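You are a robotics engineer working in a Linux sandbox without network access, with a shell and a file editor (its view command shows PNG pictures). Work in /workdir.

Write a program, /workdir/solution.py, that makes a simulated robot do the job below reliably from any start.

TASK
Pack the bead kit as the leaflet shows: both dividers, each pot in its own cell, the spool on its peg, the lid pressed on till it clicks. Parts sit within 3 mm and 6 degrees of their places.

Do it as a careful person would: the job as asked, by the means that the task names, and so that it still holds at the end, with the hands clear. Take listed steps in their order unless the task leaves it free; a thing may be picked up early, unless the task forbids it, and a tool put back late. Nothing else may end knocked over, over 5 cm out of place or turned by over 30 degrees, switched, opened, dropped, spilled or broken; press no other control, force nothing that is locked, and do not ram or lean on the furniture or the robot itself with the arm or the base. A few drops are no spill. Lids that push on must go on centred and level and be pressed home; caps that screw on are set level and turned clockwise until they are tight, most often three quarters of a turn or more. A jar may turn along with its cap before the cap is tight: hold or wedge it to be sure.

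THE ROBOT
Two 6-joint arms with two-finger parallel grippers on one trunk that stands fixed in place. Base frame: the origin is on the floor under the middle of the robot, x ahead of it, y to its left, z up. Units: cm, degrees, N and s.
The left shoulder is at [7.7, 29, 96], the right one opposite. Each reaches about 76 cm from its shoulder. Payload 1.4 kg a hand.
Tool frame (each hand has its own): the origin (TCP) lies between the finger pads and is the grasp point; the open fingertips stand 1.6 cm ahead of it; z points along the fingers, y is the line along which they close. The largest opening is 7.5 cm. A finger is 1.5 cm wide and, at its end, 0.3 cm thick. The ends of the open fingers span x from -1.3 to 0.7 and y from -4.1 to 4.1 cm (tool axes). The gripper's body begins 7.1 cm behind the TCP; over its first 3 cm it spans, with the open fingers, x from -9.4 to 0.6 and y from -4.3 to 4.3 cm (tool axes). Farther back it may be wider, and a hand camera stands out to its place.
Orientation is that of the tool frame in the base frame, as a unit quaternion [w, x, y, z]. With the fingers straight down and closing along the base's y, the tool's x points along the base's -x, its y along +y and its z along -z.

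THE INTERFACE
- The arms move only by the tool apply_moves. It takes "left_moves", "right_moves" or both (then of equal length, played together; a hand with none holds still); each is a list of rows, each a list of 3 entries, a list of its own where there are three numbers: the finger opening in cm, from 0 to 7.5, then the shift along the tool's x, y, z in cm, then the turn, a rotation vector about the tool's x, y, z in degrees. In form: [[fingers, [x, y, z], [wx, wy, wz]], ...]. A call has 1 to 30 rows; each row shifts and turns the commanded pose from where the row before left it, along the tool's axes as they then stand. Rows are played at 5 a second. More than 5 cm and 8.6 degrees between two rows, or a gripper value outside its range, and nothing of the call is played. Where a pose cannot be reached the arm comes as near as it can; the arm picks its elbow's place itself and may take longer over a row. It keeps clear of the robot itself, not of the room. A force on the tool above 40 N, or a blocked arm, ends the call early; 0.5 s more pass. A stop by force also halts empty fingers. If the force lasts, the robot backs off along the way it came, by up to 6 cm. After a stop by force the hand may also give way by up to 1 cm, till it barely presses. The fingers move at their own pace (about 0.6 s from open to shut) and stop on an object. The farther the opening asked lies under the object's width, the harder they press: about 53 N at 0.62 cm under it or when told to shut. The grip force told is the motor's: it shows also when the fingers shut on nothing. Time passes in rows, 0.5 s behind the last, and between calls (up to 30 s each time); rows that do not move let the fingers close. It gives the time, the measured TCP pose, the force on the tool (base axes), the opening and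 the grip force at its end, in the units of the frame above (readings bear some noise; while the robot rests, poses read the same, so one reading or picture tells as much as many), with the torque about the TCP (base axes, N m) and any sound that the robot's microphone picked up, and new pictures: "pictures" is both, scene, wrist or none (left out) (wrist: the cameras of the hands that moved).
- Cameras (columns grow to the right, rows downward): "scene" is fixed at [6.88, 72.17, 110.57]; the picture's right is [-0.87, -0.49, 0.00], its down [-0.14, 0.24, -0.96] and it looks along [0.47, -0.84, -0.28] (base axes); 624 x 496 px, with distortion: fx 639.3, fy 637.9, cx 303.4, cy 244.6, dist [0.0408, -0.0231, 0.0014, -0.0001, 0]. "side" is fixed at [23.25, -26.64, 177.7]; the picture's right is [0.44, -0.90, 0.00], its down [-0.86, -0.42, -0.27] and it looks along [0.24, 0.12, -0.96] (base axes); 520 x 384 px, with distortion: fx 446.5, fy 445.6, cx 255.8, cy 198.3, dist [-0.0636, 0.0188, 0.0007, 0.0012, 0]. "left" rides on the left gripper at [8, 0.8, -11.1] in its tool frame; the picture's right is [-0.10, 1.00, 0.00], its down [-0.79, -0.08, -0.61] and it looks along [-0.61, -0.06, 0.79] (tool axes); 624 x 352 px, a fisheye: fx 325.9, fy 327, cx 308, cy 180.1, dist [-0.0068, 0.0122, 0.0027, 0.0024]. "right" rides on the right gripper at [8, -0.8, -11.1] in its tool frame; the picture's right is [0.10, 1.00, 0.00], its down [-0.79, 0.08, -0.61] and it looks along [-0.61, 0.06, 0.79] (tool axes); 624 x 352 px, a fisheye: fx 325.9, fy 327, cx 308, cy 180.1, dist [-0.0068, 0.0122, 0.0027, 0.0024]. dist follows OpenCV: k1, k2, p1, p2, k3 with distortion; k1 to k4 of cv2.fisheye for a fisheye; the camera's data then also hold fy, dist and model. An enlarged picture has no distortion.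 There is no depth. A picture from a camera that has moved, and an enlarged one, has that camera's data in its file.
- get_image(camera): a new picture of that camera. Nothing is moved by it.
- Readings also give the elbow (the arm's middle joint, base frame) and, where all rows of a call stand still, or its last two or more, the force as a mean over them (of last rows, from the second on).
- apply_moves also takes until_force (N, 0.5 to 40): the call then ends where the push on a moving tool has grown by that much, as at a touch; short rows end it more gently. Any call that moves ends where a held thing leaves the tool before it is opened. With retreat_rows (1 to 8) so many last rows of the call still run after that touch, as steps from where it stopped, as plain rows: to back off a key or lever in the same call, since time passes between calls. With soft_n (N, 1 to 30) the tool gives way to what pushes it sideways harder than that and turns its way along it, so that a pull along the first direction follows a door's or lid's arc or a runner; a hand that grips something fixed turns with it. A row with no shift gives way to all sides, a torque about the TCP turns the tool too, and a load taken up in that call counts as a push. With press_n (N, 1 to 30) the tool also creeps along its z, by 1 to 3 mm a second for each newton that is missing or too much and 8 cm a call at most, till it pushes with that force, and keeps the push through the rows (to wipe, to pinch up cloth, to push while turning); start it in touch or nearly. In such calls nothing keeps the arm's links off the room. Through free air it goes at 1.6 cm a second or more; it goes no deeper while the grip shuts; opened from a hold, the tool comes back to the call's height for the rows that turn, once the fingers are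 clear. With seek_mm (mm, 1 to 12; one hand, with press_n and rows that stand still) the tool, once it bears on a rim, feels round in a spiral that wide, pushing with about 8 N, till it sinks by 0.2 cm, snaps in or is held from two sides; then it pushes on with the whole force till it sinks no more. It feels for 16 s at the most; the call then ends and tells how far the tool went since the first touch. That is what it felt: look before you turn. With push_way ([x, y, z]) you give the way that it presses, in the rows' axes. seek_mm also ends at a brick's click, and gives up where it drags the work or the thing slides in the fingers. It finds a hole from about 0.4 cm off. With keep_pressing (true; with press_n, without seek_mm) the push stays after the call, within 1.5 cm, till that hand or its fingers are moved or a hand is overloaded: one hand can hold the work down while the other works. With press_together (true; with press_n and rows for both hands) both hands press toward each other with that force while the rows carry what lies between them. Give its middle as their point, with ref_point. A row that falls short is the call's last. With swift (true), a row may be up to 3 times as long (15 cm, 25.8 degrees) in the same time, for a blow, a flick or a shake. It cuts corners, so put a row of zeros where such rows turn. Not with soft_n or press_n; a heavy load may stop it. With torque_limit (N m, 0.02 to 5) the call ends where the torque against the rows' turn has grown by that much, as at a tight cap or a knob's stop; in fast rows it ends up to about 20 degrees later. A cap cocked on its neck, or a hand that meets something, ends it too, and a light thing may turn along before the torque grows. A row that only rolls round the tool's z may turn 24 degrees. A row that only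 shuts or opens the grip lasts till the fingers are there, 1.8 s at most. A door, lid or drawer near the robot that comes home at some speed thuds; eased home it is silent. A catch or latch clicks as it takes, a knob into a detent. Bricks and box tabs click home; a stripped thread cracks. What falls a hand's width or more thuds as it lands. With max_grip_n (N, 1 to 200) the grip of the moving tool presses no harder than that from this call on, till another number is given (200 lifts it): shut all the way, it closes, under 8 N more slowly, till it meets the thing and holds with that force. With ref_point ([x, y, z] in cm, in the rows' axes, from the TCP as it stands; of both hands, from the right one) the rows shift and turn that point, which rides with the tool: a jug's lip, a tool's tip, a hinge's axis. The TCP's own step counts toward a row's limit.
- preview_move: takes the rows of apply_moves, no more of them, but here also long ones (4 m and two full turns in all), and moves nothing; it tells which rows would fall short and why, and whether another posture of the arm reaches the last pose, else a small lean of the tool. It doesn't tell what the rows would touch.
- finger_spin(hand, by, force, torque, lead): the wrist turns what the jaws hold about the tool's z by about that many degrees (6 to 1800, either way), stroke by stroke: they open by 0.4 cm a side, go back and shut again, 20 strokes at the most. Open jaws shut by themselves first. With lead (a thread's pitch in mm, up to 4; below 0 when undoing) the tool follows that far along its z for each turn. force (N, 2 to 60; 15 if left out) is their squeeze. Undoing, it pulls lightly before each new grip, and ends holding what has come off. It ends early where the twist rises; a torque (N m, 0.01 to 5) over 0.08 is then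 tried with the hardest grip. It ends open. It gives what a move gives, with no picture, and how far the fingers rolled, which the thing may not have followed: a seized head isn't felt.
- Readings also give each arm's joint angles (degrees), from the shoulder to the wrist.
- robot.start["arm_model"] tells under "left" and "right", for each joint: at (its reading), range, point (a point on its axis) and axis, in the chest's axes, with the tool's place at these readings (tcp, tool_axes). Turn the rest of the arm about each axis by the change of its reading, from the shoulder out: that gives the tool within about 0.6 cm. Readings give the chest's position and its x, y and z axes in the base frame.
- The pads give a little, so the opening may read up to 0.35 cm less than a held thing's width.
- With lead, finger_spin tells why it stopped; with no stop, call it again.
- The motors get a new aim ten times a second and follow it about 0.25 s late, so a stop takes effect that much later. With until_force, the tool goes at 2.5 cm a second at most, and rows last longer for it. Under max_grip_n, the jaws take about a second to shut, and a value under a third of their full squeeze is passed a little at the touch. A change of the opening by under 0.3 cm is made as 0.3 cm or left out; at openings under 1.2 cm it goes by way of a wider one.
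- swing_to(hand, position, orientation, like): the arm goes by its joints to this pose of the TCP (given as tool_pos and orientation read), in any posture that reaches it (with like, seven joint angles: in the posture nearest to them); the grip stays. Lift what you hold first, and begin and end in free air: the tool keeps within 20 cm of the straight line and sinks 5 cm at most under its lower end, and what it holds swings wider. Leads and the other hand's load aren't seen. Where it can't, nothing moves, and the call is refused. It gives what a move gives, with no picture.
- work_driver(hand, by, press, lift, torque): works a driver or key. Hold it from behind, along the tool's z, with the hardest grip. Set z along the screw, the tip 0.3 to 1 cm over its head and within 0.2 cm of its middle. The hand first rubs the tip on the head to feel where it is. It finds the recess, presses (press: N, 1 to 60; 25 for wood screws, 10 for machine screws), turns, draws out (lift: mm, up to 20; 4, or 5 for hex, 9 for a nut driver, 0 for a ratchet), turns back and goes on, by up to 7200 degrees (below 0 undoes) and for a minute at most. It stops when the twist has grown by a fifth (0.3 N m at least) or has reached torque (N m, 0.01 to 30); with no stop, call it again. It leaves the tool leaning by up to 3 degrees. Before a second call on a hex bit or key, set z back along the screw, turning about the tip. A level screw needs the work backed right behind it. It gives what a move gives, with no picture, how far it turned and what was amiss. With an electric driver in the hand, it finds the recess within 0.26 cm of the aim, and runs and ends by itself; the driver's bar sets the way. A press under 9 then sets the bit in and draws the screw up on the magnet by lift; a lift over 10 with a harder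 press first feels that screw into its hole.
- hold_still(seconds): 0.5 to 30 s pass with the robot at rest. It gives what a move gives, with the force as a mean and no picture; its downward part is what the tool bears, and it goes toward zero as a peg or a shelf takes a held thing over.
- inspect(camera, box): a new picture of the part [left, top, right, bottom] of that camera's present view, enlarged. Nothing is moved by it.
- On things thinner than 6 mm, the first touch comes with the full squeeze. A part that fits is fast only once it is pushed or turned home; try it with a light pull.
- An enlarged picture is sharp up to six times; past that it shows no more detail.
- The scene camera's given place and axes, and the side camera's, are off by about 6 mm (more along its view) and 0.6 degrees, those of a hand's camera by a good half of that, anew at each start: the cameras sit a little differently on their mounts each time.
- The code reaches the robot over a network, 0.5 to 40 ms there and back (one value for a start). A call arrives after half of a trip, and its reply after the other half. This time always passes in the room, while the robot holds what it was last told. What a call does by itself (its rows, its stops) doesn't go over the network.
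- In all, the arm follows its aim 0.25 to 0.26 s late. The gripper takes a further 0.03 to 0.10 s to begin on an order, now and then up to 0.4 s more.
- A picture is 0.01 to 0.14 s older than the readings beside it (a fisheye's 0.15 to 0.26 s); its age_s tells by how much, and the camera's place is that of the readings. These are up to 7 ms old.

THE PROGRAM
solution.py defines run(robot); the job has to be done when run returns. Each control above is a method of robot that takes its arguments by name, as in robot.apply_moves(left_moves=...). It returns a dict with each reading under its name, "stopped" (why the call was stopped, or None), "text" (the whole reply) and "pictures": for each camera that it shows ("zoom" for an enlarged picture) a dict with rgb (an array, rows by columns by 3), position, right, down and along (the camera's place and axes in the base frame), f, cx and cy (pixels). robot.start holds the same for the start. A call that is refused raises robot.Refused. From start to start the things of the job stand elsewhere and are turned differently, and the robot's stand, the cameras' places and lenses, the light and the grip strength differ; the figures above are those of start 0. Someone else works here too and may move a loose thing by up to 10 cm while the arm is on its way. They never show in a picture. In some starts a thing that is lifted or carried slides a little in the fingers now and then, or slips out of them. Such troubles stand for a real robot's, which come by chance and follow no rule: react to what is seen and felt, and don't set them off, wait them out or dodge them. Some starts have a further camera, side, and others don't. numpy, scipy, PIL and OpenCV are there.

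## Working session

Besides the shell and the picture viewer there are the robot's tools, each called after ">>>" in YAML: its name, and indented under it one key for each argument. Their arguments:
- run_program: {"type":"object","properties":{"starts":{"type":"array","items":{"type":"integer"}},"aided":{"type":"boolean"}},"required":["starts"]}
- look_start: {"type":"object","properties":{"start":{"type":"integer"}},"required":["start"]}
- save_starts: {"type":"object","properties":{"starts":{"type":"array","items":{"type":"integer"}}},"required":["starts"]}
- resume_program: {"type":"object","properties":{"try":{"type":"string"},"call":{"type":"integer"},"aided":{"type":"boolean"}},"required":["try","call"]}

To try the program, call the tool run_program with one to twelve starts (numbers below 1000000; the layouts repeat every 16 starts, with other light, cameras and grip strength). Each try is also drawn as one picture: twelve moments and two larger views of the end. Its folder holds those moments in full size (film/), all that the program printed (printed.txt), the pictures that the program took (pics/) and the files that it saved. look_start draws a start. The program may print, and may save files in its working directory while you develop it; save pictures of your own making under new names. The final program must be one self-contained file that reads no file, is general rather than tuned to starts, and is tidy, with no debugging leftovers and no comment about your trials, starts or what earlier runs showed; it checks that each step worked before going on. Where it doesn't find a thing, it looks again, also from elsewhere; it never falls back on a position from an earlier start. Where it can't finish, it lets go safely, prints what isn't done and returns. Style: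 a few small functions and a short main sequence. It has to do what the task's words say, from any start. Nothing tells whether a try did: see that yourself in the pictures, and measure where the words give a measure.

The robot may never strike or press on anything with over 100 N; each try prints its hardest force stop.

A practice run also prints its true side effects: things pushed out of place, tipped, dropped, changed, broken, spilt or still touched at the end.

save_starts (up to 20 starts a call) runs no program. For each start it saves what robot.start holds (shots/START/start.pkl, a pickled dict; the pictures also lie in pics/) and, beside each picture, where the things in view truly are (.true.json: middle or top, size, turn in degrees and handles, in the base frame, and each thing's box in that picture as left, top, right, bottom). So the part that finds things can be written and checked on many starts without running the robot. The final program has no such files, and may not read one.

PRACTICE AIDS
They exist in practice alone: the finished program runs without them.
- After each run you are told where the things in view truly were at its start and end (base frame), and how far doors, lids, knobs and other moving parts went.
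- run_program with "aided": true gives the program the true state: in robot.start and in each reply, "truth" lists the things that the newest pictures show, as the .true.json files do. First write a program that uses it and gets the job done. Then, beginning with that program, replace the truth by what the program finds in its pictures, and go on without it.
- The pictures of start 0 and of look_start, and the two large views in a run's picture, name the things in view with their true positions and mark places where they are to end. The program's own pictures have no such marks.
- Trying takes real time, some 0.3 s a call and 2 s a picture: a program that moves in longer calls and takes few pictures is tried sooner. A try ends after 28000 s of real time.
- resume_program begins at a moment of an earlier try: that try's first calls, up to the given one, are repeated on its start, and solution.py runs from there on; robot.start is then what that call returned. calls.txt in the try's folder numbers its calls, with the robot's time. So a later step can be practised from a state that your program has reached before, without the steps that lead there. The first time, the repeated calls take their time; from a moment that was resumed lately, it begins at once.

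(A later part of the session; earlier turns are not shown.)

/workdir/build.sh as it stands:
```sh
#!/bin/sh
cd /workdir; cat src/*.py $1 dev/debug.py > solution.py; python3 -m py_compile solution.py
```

```bash
cd /workdir; wc -l src/*.py dev/debug.py build.sh; cat src/a_geom.py; cat src/b_vision.py
```

```text
   60 src/a_geom.py
  209 src/b_vision.py
  171 src/c_arm.py
  117 src/d_hand.py
  414 src/e_job.py
   70 dev/debug.py
    2 build.sh
 1043 total
"""Packs the bead kit: long divider, short divider, four pots, spool, lid.

Lengths are in cm and angles in degrees. A pose is a 4 x 4 matrix. A thing's own frame lies in the
middle of its underside; the case's x runs from the peg to the pots.
"""
from dataclasses import dataclass

import cv2
import numpy as np
from numpy.linalg import inv, norm
from scipy.optimize import least_squares


class Trouble(Exception):
    """A step did not work."""


# ---------------------------------------------------------------- geometry

def pose(x=0.0, y=0.0, z=0.0, rx=0.0, ry=0.0, rz=0.0):
    """The pose with this shift and rotation vector."""
    T = np.eye(4)
    T[:3, :3] = cv2.Rodrigues(np.radians([rx, ry, rz], dtype=float))[0]
    T[:3, 3] = x, y, z
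    return T


def six(T):
    """Shift and rotation vector of a pose."""
    R = T[:3, :3]
    sine = np.array([R[2, 1] - R[1, 2], R[0, 2] - R[2, 0], R[1, 0] - R[0, 1]]) / 2
    angle = np.arctan2(norm(sine), (np.trace(R) - 1) / 2)
    turn = sine * angle / max(norm(sine), 1e-12) if angle < 3 else cv2.Rodrigues(R.copy())[0].ravel()
    return np.r_[T[:3, 3], np.degrees(turn)]


def place(T, points):
    return np.asarray(points) @ T[:3, :3].T + T[:3, 3]


def yaw_of(T):
    return np.degrees(np.arctan2(T[1, 0], T[0, 0]))


def wrap(angle, period=360):
    return (angle + period / 2) % period - period / 2


def tool(x, y, z, yaw, pitch=0.0):
    """A tool pose with level jaws: the fingers point down, and by pitch toward the heading yaw."""
    return pose(x, y, z, rz=yaw) @ pose(ry=180 - pitch)


def prism(length, width, bottom, top, radius=0.01, x=0.0):
    """Corner points of an upright box with rounded sides; a cylinder if the radius is half the width."""
    count = 3 + int(4 * radius)
    angle = np.radians(np.concatenate([np.linspace(a, a + 90, count) for a in (0, 90, 180, 270)]))
    corner = np.repeat([[1, 1], [-1, 1], [-1, -1], [1, -1]], count, axis=0)
    xy = corner * [length / 2 - radius, width / 2 - radius] + radius * np.c_[np.cos(angle), np.sin(angle)]
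    return np.vstack([np.c_[xy + [x, 0], np.full(len(xy), z)] for z in (bottom, top)])


# ---------------------------------------------------------------- the kit

TABLE, FLOOR, RIM = 74.0, 0.4, 3.0  # the heights of the table, and of the case's floor and rim above it
WOOD_RGB = (180, 150, 105)
SEEN, WOOD, PURPLE, PALE, GREEN, TEAL, PINK, YELLOW, BLUE, ORANGE = (1 << bit for bit in range(10))
CONTENTS = GREEN | TEAL | PINK | YELLOW | BLUE | ORANGE
COLOURS = [  # the ranges of hue, saturation and brightness
    (WOOD, 20, 48, 0.27, 0.66, 55, 999), (PALE, 0, 360, 0, 0.26, 90, 999),
    (PURPLE, 254, 300, 0.14, 1, 55, 999), (PURPLE, -60, 16, 0.14, 0.36, 70, 160),
    (GREEN, 70, 142, 0.25, 1, 55, 999), (TEAL, 150, 188, 0.4, 1, 45, 999),
    (PINK, -26, -2, 0.47, 1, 60, 999), (PINK, -32, 2, 0.3, 1, 180, 999),
    (YELLOW, 31, 66, 0.63, 1, 60, 999), (YELLOW, 42, 66, 0.52, 1, 180, 999),
    (BLUE, 194, 222, 0.48, 1, 55, 999), (BLUE, 194, 222, 0.36, 1, 170, 999),
    (ORANGE, 5, 29, 0.62, 1, 60, 999), (ORANGE, 14, 29, 0.5, 1, 190, 999)]


@dataclass(eq=False)
class Thing:
    name: str
    size: tuple  # length, width, height
    faces: list  # for the search: (colours, length, width, height) of level faces; round if as long as wide
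    shapes: list  # for the fit: (own colours, background colours, corner points) of convex parts
    grips: list  # where the finger pads may take it: (x, y, z, yaw, width)
    seat: np.ndarray = None  # its pose in the case
    pose: np.ndarray = None  # where it was last seen

    @property
    def round(self):
        return self.size[0] == self.size[1]

    def turned(self, T):
        """The poses in which it looks the same as at T."""
        return [T @ pose(rz=turn) for turn in range(0, 360, 15 if self.round else 360 if self.name == 'case' else 180)]


def divider(name, length, colour, yaw, off_centre):
    body = np.vstack([prism(length, 0.3, 0.23, 2.4), prism(length - 0.4, 0.12, 0, 0)])
    return Thing(name, (length, 0.3, 2.4), [(colour, length, 0.3, 2.3)], [(colour, SEEN, body)],
                 [(-off_centre, 0, 1.85, 0, 0.3)], pose(3, 0, FLOOR, rz=yaw))


def pot(name, colour, x, y):
    cap = np.vstack([prism(3.78, 3.78, 3.28, 4.1, 1.89), prism(3.58, 3.58, 4.2, 4.2, 1.79)])
    return Thing(name, (3.8, 3.8, 4.2), [(colour, 3.8, 3.8, 4.2), (colour, 3.8, 3.8, 3.4)], [(colour, SEEN, cap)],
                 [(0, 0, 3.85, 0, 3.8)], pose(3 + 2.57 * x, 2.22 * y, FLOOR))


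def make_kit():
    case = Thing('case', (16.6, 9.4, RIM), [(PURPLE | CONTENTS, 16.6, 9.4, z) for z in (0.1, RIM)],
                 [(PURPLE, WOOD, np.vstack([prism(16.6, 9.4, 0.1, 2.9, 0.3), prism(16.4, 9.2, 0, RIM, 0.2)])),
                  (PURPLE, PURPLE, prism(0.3, 8.2, 2.8, 2.8, x=-2.15))],
                 [(0, y, 2.2, yaw, 0.3) for y in (-4.55, 4.55) for yaw in (0, 180)]
                 + [(-2.15, y, 2, yaw, 0.3) for y in (-1.5, 1.5) for yaw in (90, 270)])
    dividers = [divider('long divider', 9.9, PALE, 0, 0), divider('short divider', 8.7, GREEN, 90, -1.3)]
    pots = [pot('pink pot', PINK, -1, 1), pot('yellow pot', YELLOW, 1, 1),
            pot('blue pot', BLUE, -1, -1), pot('orange pot', ORANGE, 1, -1)]
    spool = Thing('spool', (4.6, 4.6, 4), [(PALE, 4.6, 4.6, 4), (TEAL | PALE, 4.4, 4.4, 2), (TEAL, 4.4, 4.4, 0.4)],
                  [(PALE, SEEN, prism(4.6, 4.6, 3.78, 4, 2.3)), (PALE | TEAL, SEEN, prism(4.6, 4.6, 0, 4, 2.3))],
                  [(0, 0, 3.7, 0, 4.6)], pose(-5.15, 0, FLOOR))
    lid = Thing('lid', (17.2, 10, 5.4), [(PURPLE | PALE, 17.2, 10, 0.4), (PURPLE | PALE, 17.2, 10, 3), (PURPLE, 6.2, 1.25, 5.1)],
                [(PURPLE | PALE, WOOD, prism(17.2, 10, 0, 3, 0.05)), (SEEN, SEEN, prism(17.2, 10, 0.85, 0.85, 0.05)),
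                 (PURPLE, SEEN, prism(6.2, 1.25, 4.55, 5.35, 0.15))],
                [(0, 0, 4.7, 0, 1.25), (0, 0, 4.7, 90, 6.2)], pose(z=2.2))
    return case, dividers, pots, spool, lid


# ---------------------------------------------------------------- pictures

def white_balance(rgb):
    """The gains that give the table top its standard colour."""
    hue, saturation, value = cv2.split(cv2.cvtColor(np.float32(rgb), cv2.COLOR_RGB2HSV))
    wood = (abs(hue - 36) < 19) & (abs(saturation - 0.45) < 0.22) & (value > 70)
    return np.float32(WOOD_RGB / np.median(rgb[wood], axis=0))


def project(lens, points):
    """Pixels of points that are given in the camera's frame."""
    off_axis = norm(points[..., :2], axis=-1, keepdims=True) + 1e-9
    angle = np.arctan2(off_axis, points[..., 2:])
    if lens.get('model') == 'fisheye':
        radius = angle * np.polyval([*lens['dist'][::-1], 1], angle ** 2)
    else:
        radius = np.tan(np.minimum(angle, 1.55))
    return points[..., :2] / off_axis * radius * [lens['f'], lens.get('fy', lens['f'])] + [lens['cx'], lens['cy']]


class View:
    """A picture, the colours that each pixel may show (none on the dark hands), and the pose of its camera."""

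    def __init__(self, picture, camera, gains):
        self.lens, self.camera = picture, camera
        self.rgb = cv2.GaussianBlur(np.float32(picture['rgb']) * gains, (0, 0), 0.7)
        hue, saturation, value = cv2.split(cv2.cvtColor(self.rgb, cv2.COLOR_RGB2HSV))
        self.colours = np.full(hue.shape, SEEN, np.uint16)
        for colour, first, last, pale, deep, dim, bright in COLOURS:
            self.colours[((hue - first) % 360 < last - first) & (saturation >= pale) & (saturation <= deep)
                         & (value > dim) & (value < bright)] |= colour
        self.colours[(value < 85) & (value * saturation < 30) & (self.colours & PURPLE == 0)] = 0

    def pixels(self, points):
        return project(self.lens, place(inv(self.camera), points))

    def scale(self, T):
        """Pixels to a centimetre at a pose."""
        return self.lens['f'] / norm(T[:3, 3] - self.camera[:3, 3])

    def shows(self, pixels, colours):
        return cv2.remap(self.colours, np.float32(pixels), None, cv2.INTER_NEAREST) & colours > 0


def evidence(views, colours, xs, ys, z):
    """A map of a level plane: 1 where it shows these colours, -1 where it doesn't, -0.5 where it is hidden."""
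    points = np.stack(np.broadcast_arrays(xs, ys[:, None], z), axis=-1)
    hits, seen = np.sum([[view.shows(view.pixels(points), bits) for bits in (colours, SEEN)] for view in views], axis=0)
    return np.float32(np.where(seen, 2 * hits / np.maximum(seen, 1) - 1, -0.5))


def template(length, width, yaw, cell):
    """Weights that favour a face and count against what lies around it."""
    steps = cell * np.arange(-int((np.hypot(length, width) / 2 + 1.5) / cell), 0.5)
    steps = np.r_[steps, -steps[-2::-1]]
    x, y, _ = np.moveaxis(place(pose(rz=-yaw), np.stack(np.broadcast_arrays(steps, steps[:, None], 0), axis=-1)), -1, 0)
    beyond = np.hypot(x, y) - length / 2 if length == width else np.maximum(abs(x) - length / 2, abs(y) - width / 2)
    inside, border = beyond < 0.05, (beyond > 0.2) & (beyond < 1.2)
    return np.float32(inside / inside.sum() - border / border.sum()) / 2


def search(views, thing, centre, span, yaws=range(0, 180, 3)):
    """The likeliest upright pose of a thing within span of a point, and its score from 0 to 1."""
    cell, border = 0.2, thing.size[0] / 2 + 2
    xs, ys = (c + np.arange(-s - border, s + border, cell) for c, s in zip(centre, np.broadcast_to(span, 2)))
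    maps = [(evidence(views, colours, xs, ys, centre[2] + height), size) for colours, *size, height in thing.faces]
    best, cut = (None, -1.0), int(border / cell)
    for yaw in [0] if thing.round else yaws:
        scores = np.mean([cv2.filter2D(picture, -1, template(*size, yaw, cell)) for picture, size in maps], axis=0)
        _, score, _, (column, row) = cv2.minMaxLoc(scores[cut:-cut, cut:-cut])
        if score > best[1]:
            best = pose(xs[column + cut], ys[row + cut], centre[2], rz=yaw), score
    return best


def outline(view, T, corners):
    """Points along the outline of a convex part, with their outward directions in the picture."""
    pixels = view.pixels(place(T, corners))
    hull = cv2.convexHull(np.float32(pixels), returnPoints=False).ravel()
    points, normals = [], []
    for a, b in zip(hull, np.roll(hull, -1)):
        dx, dy = pixels[b] - pixels[a]
        count = int(min(150, np.hypot(dx, dy) / 4 + 0.8))
        points += [corners[a] + (k + 0.5) / count * (corners[b] - corners[a]) for k in range(count)]
        normals += [np.array([dy, -dx]) / (np.hypot(dx, dy) + 1e-9)] * count
    return np.array(points), np.array(normals)


def find_edges(view, pixels, normals, reach, own, background):
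    """How far out along each normal the own colours end (nan: nowhere); before the same colour, a lit face."""
    steps = np.arange(-reach - 4, reach + 4.1, 0.5)
    lines = np.float32(pixels[:, None] + normals[:, None] * steps[:, None])
    rgb = cv2.remap(view.rgb, lines, None, cv2.INTER_LINEAR)
    change, inside, outside = rgb[:, 7:-9] - rgb[:, 9:-7], view.shows(lines, own), view.shows(lines, background)
    contrast, outside = (change.mean(axis=-1), outside) if own == background else (norm(change, axis=-1), outside & ~inside)
    score = contrast * (inside[:, 3:-13] & inside[:, 5:-11] & outside[:, 12:-4] & outside[:, 16:])
    rows, best = np.arange(len(pixels))[:, None], score.argmax(axis=1)[:, None]
    near = np.clip(best + np.arange(-2, 3), 0, score.shape[1] - 1)
    weight = contrast[rows, near] - contrast[rows, near].min(axis=1, keepdims=True) + 1e-6
    return np.where(score.max(axis=1) > 6, (weight * steps[8:-8][near]).sum(axis=1) / weight.sum(axis=1), np.nan)


def edges_near(view, thing, T, reach, lowest):
    """Points of the thing's outline, their outward directions, the edges that the picture has near them,
    and how many points are in plain view."""
    found = []
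    for own, background, corners in thing.shapes:
        if own != background or reach < 0.3:
            points, normals = outline(view, T, corners)
            pixels = view.pixels(place(T, points))
            out = find_edges(view, pixels, normals, reach * view.scale(T), own, background)
            plain = view.shows(pixels[:, None] + normals[:, None] * [[-2], [4]], own | background).all(axis=1)
            found.append((points, normals, pixels + normals * out[:, None], plain))
    points, normals, edges, plain = map(np.concatenate, zip(*found))
    useful = place(T, points)[:, 2] > lowest
    good = useful & np.isfinite(edges[:, 0])
    return points[good], normals[good], edges[good], np.sum(useful & plain | good)


def refine(views, thing, guess, slack, reach=0.8, lowest=0):
    """Fits the thing's outlines above the lowest height to the pictures, within slack (six numbers, own axes) of a guess.

    Returns the pose and the share of the visible outline that the pictures bear out.
    """
    def misses(shift):
        T = guess @ pose(*shift)
        return np.concatenate([((view.pixels(place(T, points)) - edges) * normals).sum(axis=1) / view.scale(guess)
                               for view, (points, normals, edges, _) in zip(views, found)]) / (reach / 3)

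    shift = np.zeros(6)
    for reach in np.geomspace(reach, max(0.06, 2 / views[0].scale(guess)), 9):
        found = [edges_near(view, thing, guess @ pose(*shift), reach, lowest) for view in views]
        if len(misses(shift)) < 12:
            return guess, 0.0
        for _ in range(3):
            miss = misses(shift)
            slope = np.transpose([(misses(shift + step) - miss) / 0.01 for step in 0.01 * np.eye(6)])
            weighted = slope.T * 30 * len(views) / len(miss) / (1 + miss ** 2)
            shift = shift - np.linalg.solve(weighted @ slope + np.diag(1 / np.square(slack)),
                                            weighted @ miss + shift / np.square(slack))
    return guess @ pose(*shift), np.sum(abs(misses(shift)) < 2) / max(40, sum(count for *_, count in found))
```

```bash
cd /workdir; cat src/c_arm.py src/d_hand.py
```

```text
# ---------------------------------------------------------------- the arms

JOINTS = [0, 1, 3, 4, 5, 6]
SHOULDER, ELBOW, WRIST = 1, 2, slice(3, 6)
BREAKAWAY = np.array([0.6, 1.1, 1.0, 0.8, 0.7, 0.7])
DRAG = 0.55 * BREAKAWAY
SHAKE = [2, -1.7, 1.4, -1.2, 1, -0.85, 0.7, -0.55, 0.4, -0.25, 0]


class Arm:
    """Moves one arm by its joints. Poses are true poses: the joint readings plus their offsets."""

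    def __init__(self, robot, side):
        model, chest = robot.start['arm_model'][side], robot.start['chest position']
        self.robot, self.side = robot, side
        self.at, self.axes = np.array(model['at'])[JOINTS], np.array(model['axis'])[JOINTS]
        self.axes /= norm(self.axes, axis=1, keepdims=True)
        self.pivots = np.array(model['point'])[JOINTS] + chest
        self.low, self.high = (np.array(model['range'])[JOINTS] + [3, -3]).T
        self.low[ELBOW] = 24
        self.rest = pose(*np.add(model['tcp'], chest))
        self.rest[:3, :3] = cv2.Rodrigues(cv2.Rodrigues(np.array(model['tool_axes']).T)[0])[0]
        self.base = self.pivots[0, :2]
        self.offset, self.sag, self.opening = np.zeros(6), np.zeros(6), 7.5
        self.tap = np.full(3, 0.85)
        self.read(robot.start)
        self.aim = self.q.copy()

    def chain(self, q, tip=np.eye(4)):
        """The pose of the tool, or of a tip on it, at these joint angles, and its shift and turn for a degree of each."""
        T, axes, pivots = np.eye(4), [], []
        for axis, pivot, angle in zip(self.axes, self.pivots, q - self.at):
            axes.append(T[:3, :3] @ axis)
            pivots.append(place(T, pivot))
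            turn = pose(0, 0, 0, *axis * angle)
            turn[:3, 3] = pivot - turn[:3, :3] @ pivot
            T = T @ turn
        T = T @ self.rest @ tip
        return T, np.vstack([np.radians(np.cross(axes, T[:3, 3] - pivots)).T, np.transpose(axes)])

    def pose_at(self, q):
        return self.chain(q + self.offset)[0]

    @property
    def pose(self):
        return self.pose_at(self.q)

    def bearing(self, point):
        return np.degrees(np.arctan2(point[1] - self.base[1], point[0] - self.base[0]))

    def solve(self, goal, q=None):
        """The joint readings that come nearest to a pose, and how far they stay from it."""
        if q is None:
            q = np.array([self.axes[0, 2] * self.bearing(goal[:3, 3]), 40, 80, 50, 90, 0])
        weight = np.array([1, 1, 1, 0.35, 0.35, 0.35])
        for _ in range(14):
            T, slope = self.chain(q + self.offset)
            miss, slope = weight * gap(T, goal), weight[:, None] * slope
            if norm(miss) < 0.005:
                break
            step = np.linalg.solve(slope.T @ slope + 1e-4 * np.eye(6), slope.T @ miss)
            q = np.clip(q + step * min(1, 30 / abs(step).max()), self.low, self.high)
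        return q, norm(miss)

    def reaches(self, *goals):
        return all(self.solve(goal)[1] < 0.05 for goal in goals)

    def read(self, reply):
        """Takes in a reply; the tool's pose sharpens the rounded joint readings."""
        q = np.array(reply[self.side + '_joint angles'])[JOINTS]
        w, *v = reply[self.side + '_orientation']
        read = pose(*reply[self.side + '_tool_pos'], *np.multiply(v, 2 * np.degrees(np.arctan2(norm(v), w)) / norm(v)))
        T, slope = self.chain(q)
        sure = np.array([100, 100, 100, 25, 25, 25])
        self.q = q + np.linalg.lstsq(np.vstack([slope * sure[:, None], 30 * np.eye(6)]),
                                     np.r_[gap(T, read) * sure, np.zeros(6)], rcond=None)[0]
        self.width, self.reply = reply[self.side + '_gripper_width'], reply

    def play(self, aims, **options):
        """Sends the motors through these joint angles, a row for each. A joint left alone keeps its old reading."""
        old, alone = self.q, np.all(np.equal(aims, self.aim), axis=0)
        for first in range(0, len(aims), 30):
            rows, before = [], self.chain(self.aim)[0]
            for self.aim in aims[first:first + 30]:
                after = self.chain(self.aim)[0]
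                step, before = six(inv(before) @ after), after
                rows.append([self.opening, step[:3].tolist(), step[3:].tolist()])
            self.read(self.robot.apply_moves(**{self.side + '_moves': rows}, pictures='none', **options))
            if self.reply['stopped']:
                self.aim = self.q.copy()
                raise Trouble(self.reply['stopped'])
        self.q = np.where(alone & (abs(self.q - old) < 0.3), old, self.q)

    def line(self, goal, pace=2.5):
        """The aims that take the tool straight to a pose, starting and ending gently."""
        start, end = self.aim - self.sag, self.solve(goal)[0]
        a, b = self.pose_at(start)[:3, 3], self.pose_at(end)[:3, 3]
        count = int(max(norm(b - a) / pace, abs(end - start).sum() / 9, abs(end - start).max() / 4.5)) + 2
        aims = []
        for share in np.cumsum(np.r_[0.5, np.ones(count - 2), 0.5]) / (count - 1):
            q = start + share * (end - start)
            T = self.pose_at(q)
            T[:3, 3] = a + share * (b - a)
            straight, miss = self.solve(T, q)
            aims.append((straight if miss < 0.05 else q) + self.sag)
        return aims

    def move(self, goal, pace=2.5):
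        aims = self.line(goal, pace)
        self.play(aims + aims[-1:])

    def glide(self, goal, pace=0.6):
        """A short straight move in which each joint is led by as much as its friction holds it back."""
        self.aim, sent = self.q + self.sag, self.aim
        aims = self.line(goal, pace)
        lead, self.aim = DRAG * np.clip((aims[-1] - self.aim) / 0.4, -1, 1), sent
        self.play([aim + lead for aim in aims + aims[-1:]])

    def settle(self, goal, pace=1.5):
        """Goes to a pose and ends with a dying shake, which frees the joints from their friction."""
        aims = self.line(goal, pace)
        self.play(aims + [aims[-1] + size * BREAKAWAY * [1, 1, -1, 1, 1, 1] for size in SHAKE])
        self.sag += 0.6 * (self.aim - self.q - self.sag)

    def raised(self, goal, height):
        """The pose from which the shoulder alone lowers the tool by height to a pose."""
        q = self.solve(goal)[0]
        q[SHOULDER] += height / self.chain(q + self.offset)[1][2, SHOULDER]
        return self.pose_at(q)

    def sink(self, depth):
        """Lowers the tool by the shoulder alone, while friction locks the other joints."""
        turn, aims = -depth / self.chain(self.q + self.offset)[1][2, SHOULDER], np.tile(self.aim, (6, 1))
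        aims[:, SHOULDER] = (self.q + self.sag + DRAG)[SHOULDER] + turn * np.array([0.25, 0.5, 0.75, 1, 1, 1])
        self.play(list(aims))

    def relax(self):
        self.play([self.q + self.sag])

    def grip(self, opening):
        self.opening = opening
        self.play([self.aim] * 2)

    def wrist_miss(self, goal, tip):
        """The turns of the wrist joints after which the shoulder alone would take the tip to a place and heading."""
        q, joints, parts = self.q.copy(), [1, 3, 4, 5], [0, 1, 2, 5]
        for _ in range(3):
            T, slope = self.chain(q + self.offset, tip)
            q[joints] += np.linalg.solve(slope[parts][:, joints], gap(T, goal)[parts])
        return (q - self.q)[WRIST]

    def tap_wrist(self, turns, within):
        """Turns the wrist joints by small angles, in taps that just overcome their friction."""
        goal = self.q[WRIST] + turns
        for _ in range(10):
            before, rest, tap = self.q[WRIST], self.aim.copy(), np.zeros(6)
            need = (goal - before) * (abs(goal - before) > within)
            if not need.any():
                return
            rest[WRIST] = np.where(need, before + self.sag[WRIST], rest[WRIST])
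            tap[WRIST] = np.sign(need) * self.tap + need
            self.play([rest + tap, rest, rest])
            share = (self.q[WRIST] - before) / np.where(need, need, np.inf)
            self.tap = np.clip(self.tap + 0.08 * (need != 0) * ((share < 0.3) - 1.0 * (share > 1.4)), 0.4, 1.5)


def gap(T, goal):
    """Shift and turn, in base axes, from one pose to another."""
    return np.r_[goal[:3, 3] - T[:3, 3], six(goal @ inv(T))[3:]]


# ---------------------------------------------------------------- the hands

FINGERTIP = np.array([0.62, 0.17, 1.6])
PAD = pose(z=-1.05)
CARRY = TABLE + 13


class Hand(Arm):
    """An arm with its camera and what it holds."""

    def __init__(self, robot, side):
        super().__init__(robot, side)
        self.lens = robot.start['pictures'][side]
        camera = pose(*self.lens['position'])
        camera[:3, :3] = np.transpose([self.lens[axis] for axis in ('right', 'down', 'along')])
        self.mount = inv(self.pose) @ camera
        self.gains = white_balance(self.lens['rgb'])
        self.inward = -np.sign(self.base[1])
        self.held = self.hold = None  # the thing in the fingers and its pose in the tool frame

    def look(self, points=None):
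        """The camera's whole view, or an enlarged one of these points."""
        camera = self.pose @ self.mount
        if points is None:
            return View(self.robot.get_image(camera=self.side)['pictures'][self.side], camera, self.gains)
        pixels, size = project(self.lens, place(inv(camera), points)), np.array(self.lens['rgb'].shape[1::-1])
        box = np.r_[np.clip(pixels.min(axis=0) - 6, 0, size - 40), np.clip(pixels.max(axis=0) + 6, 40, size)]
        reply = self.robot.inspect(camera=self.side, box=box.astype(int).tolist())
        return View(reply['pictures']['zoom'], camera, self.gains)

    def perch(self, radius, inward, height, pitch=0):
        """A pose in polar terms about the arm's own base."""
        angle = inward * self.inward
        return pose(*self.base, rz=angle) @ tool(radius, 0, TABLE + height, 0, pitch)

    def park(self, point=(42, 0)):
        """Goes out of the other hand's way, to where the camera watches a point."""
        x, y, z = self.perch(24, 0, 28)[:3, 3]
        goal = tool(x, y, z, np.degrees(np.arctan2(point[1] - y, point[0] - x)), 25)
        if norm(gap(self.pose, goal) / [3, 3, 3, 15, 15, 15]) > 1:
            self.travel(goal)

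    def above(self, goal):
        """A pose at carrying height over a goal, nearer to the base if need be; None if there is none."""
        for back in (0, 2, 4):
            T = goal.copy()
            T[:3, 3] += place(pose(rz=self.bearing(T[:3, 3])), [-back, 0, max(0, CARRY - T[2, 3])])
            if self.reaches(T):
                return T

    def travel(self, goal):
        """Goes up, across and down to a pose."""
        away = gap(self.pose, goal)
        if norm(away[:2]) > 3 or norm(away[3:]) > 12:
            for T in (self.pose, goal):
                over = self.above(T)
                if T[2, 3] < CARRY - 1.5 and over is not None:
                    self.move(over)
        self.move(goal)

    def effort(self, T, width, obstacles):
        """How awkward it is to hold something this wide at a pose; inf if the hand can't."""
        if abs(wrap(yaw_of(T) + 180 - self.bearing(T[:3, 3]))) > 112:
            return np.inf
        q, miss = self.solve(T)
        fingers = place(T, [[x, side * (width / 2 + 0.7), z] for x in (-0.6, 0.6) for side in (-1, 1) for z in (1.6, 0)])
        camera = (T @ self.mount)[None, :3, 3]
        room = min([min(distance(fingers, other).min(), distance(camera, other)[0] - 2.5) for other in obstacles] + [2])
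        if miss > 0.05 or room < 0.1 or camera[0, 2] < TABLE + 3.6:
            return np.inf
        return (max(0, 68 - q[ELBOW]) / 12) ** 2 + max(0, q[3] - 74) / 4 + (q[5] / 75) ** 2 + (2 - room) ** 2

    def find_fingertips(self):
        """Corrects the camera's place on the hand by where it sees the two open fingertips."""
        self.grip(7.5)
        tips = (FINGERTIP + [0, self.width / 2, 0]) * [[1, -1, 1], [1, 1, 1]]
        view = self.look(place(self.pose, tips * [1, 1.3, 1]))
        dark, seen = np.uint8(view.colours == 0), []
        scale = view.lens['f'] / 14.5
        for pixel in view.pixels(place(self.pose, tips)):
            left, top = np.maximum(pixel - 1.4 * scale, 0).astype(int)
            window = dark[top:int(pixel[1] + 1.4 * scale), left:int(pixel[0] + 1.4 * scale)]
            parts = cv2.connectedComponents(cv2.morphologyEx(window, cv2.MORPH_OPEN, np.ones((3, 3))))[1]
            rows, columns = np.nonzero(parts == np.bincount(parts[-1], minlength=2)[1:].argmax() + 1)
            if len(rows) == 0 or rows.min() == 0:
                return False
            seen.append([left + columns[rows < rows.min() + 0.15 * scale].mean(), top + rows.min()])
        fit = least_squares(lambda shift: (project(view.lens, place(inv(pose(*shift) @ self.mount), tips)) - seen).ravel(),
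                            np.zeros(3))
        if norm(fit.x) > 1.5 or norm(fit.fun) > 0.15 * scale:
            return False
        self.mount = pose(*fit.x) @ self.mount
        return True


def flat(T, height):
    """The pose set upright at this height."""
    return pose(T[0, 3], T[1, 3], height, rz=yaw_of(T))


def lifted(T, height):
    return pose(z=height) @ T


def around(thing, T, margin):
    length, width, height = thing.size
    return place(T, prism(length + 2 * margin, width + 2 * margin, 0, height, width / 2 + margin if thing.round else 0.01))


def distance(points, thing):
    """How far points are from the thing's box."""
    x, y, z = abs(place(inv(thing.pose), points) - [0, 0, thing.size[2] / 2]).T
    length, width, height = np.divide(thing.size, 2)
    beyond = [np.hypot(x, y) - length, z - height] if thing.round else [x - length, y - width, z - height]
    return norm(np.maximum(beyond, 0), axis=0)
```

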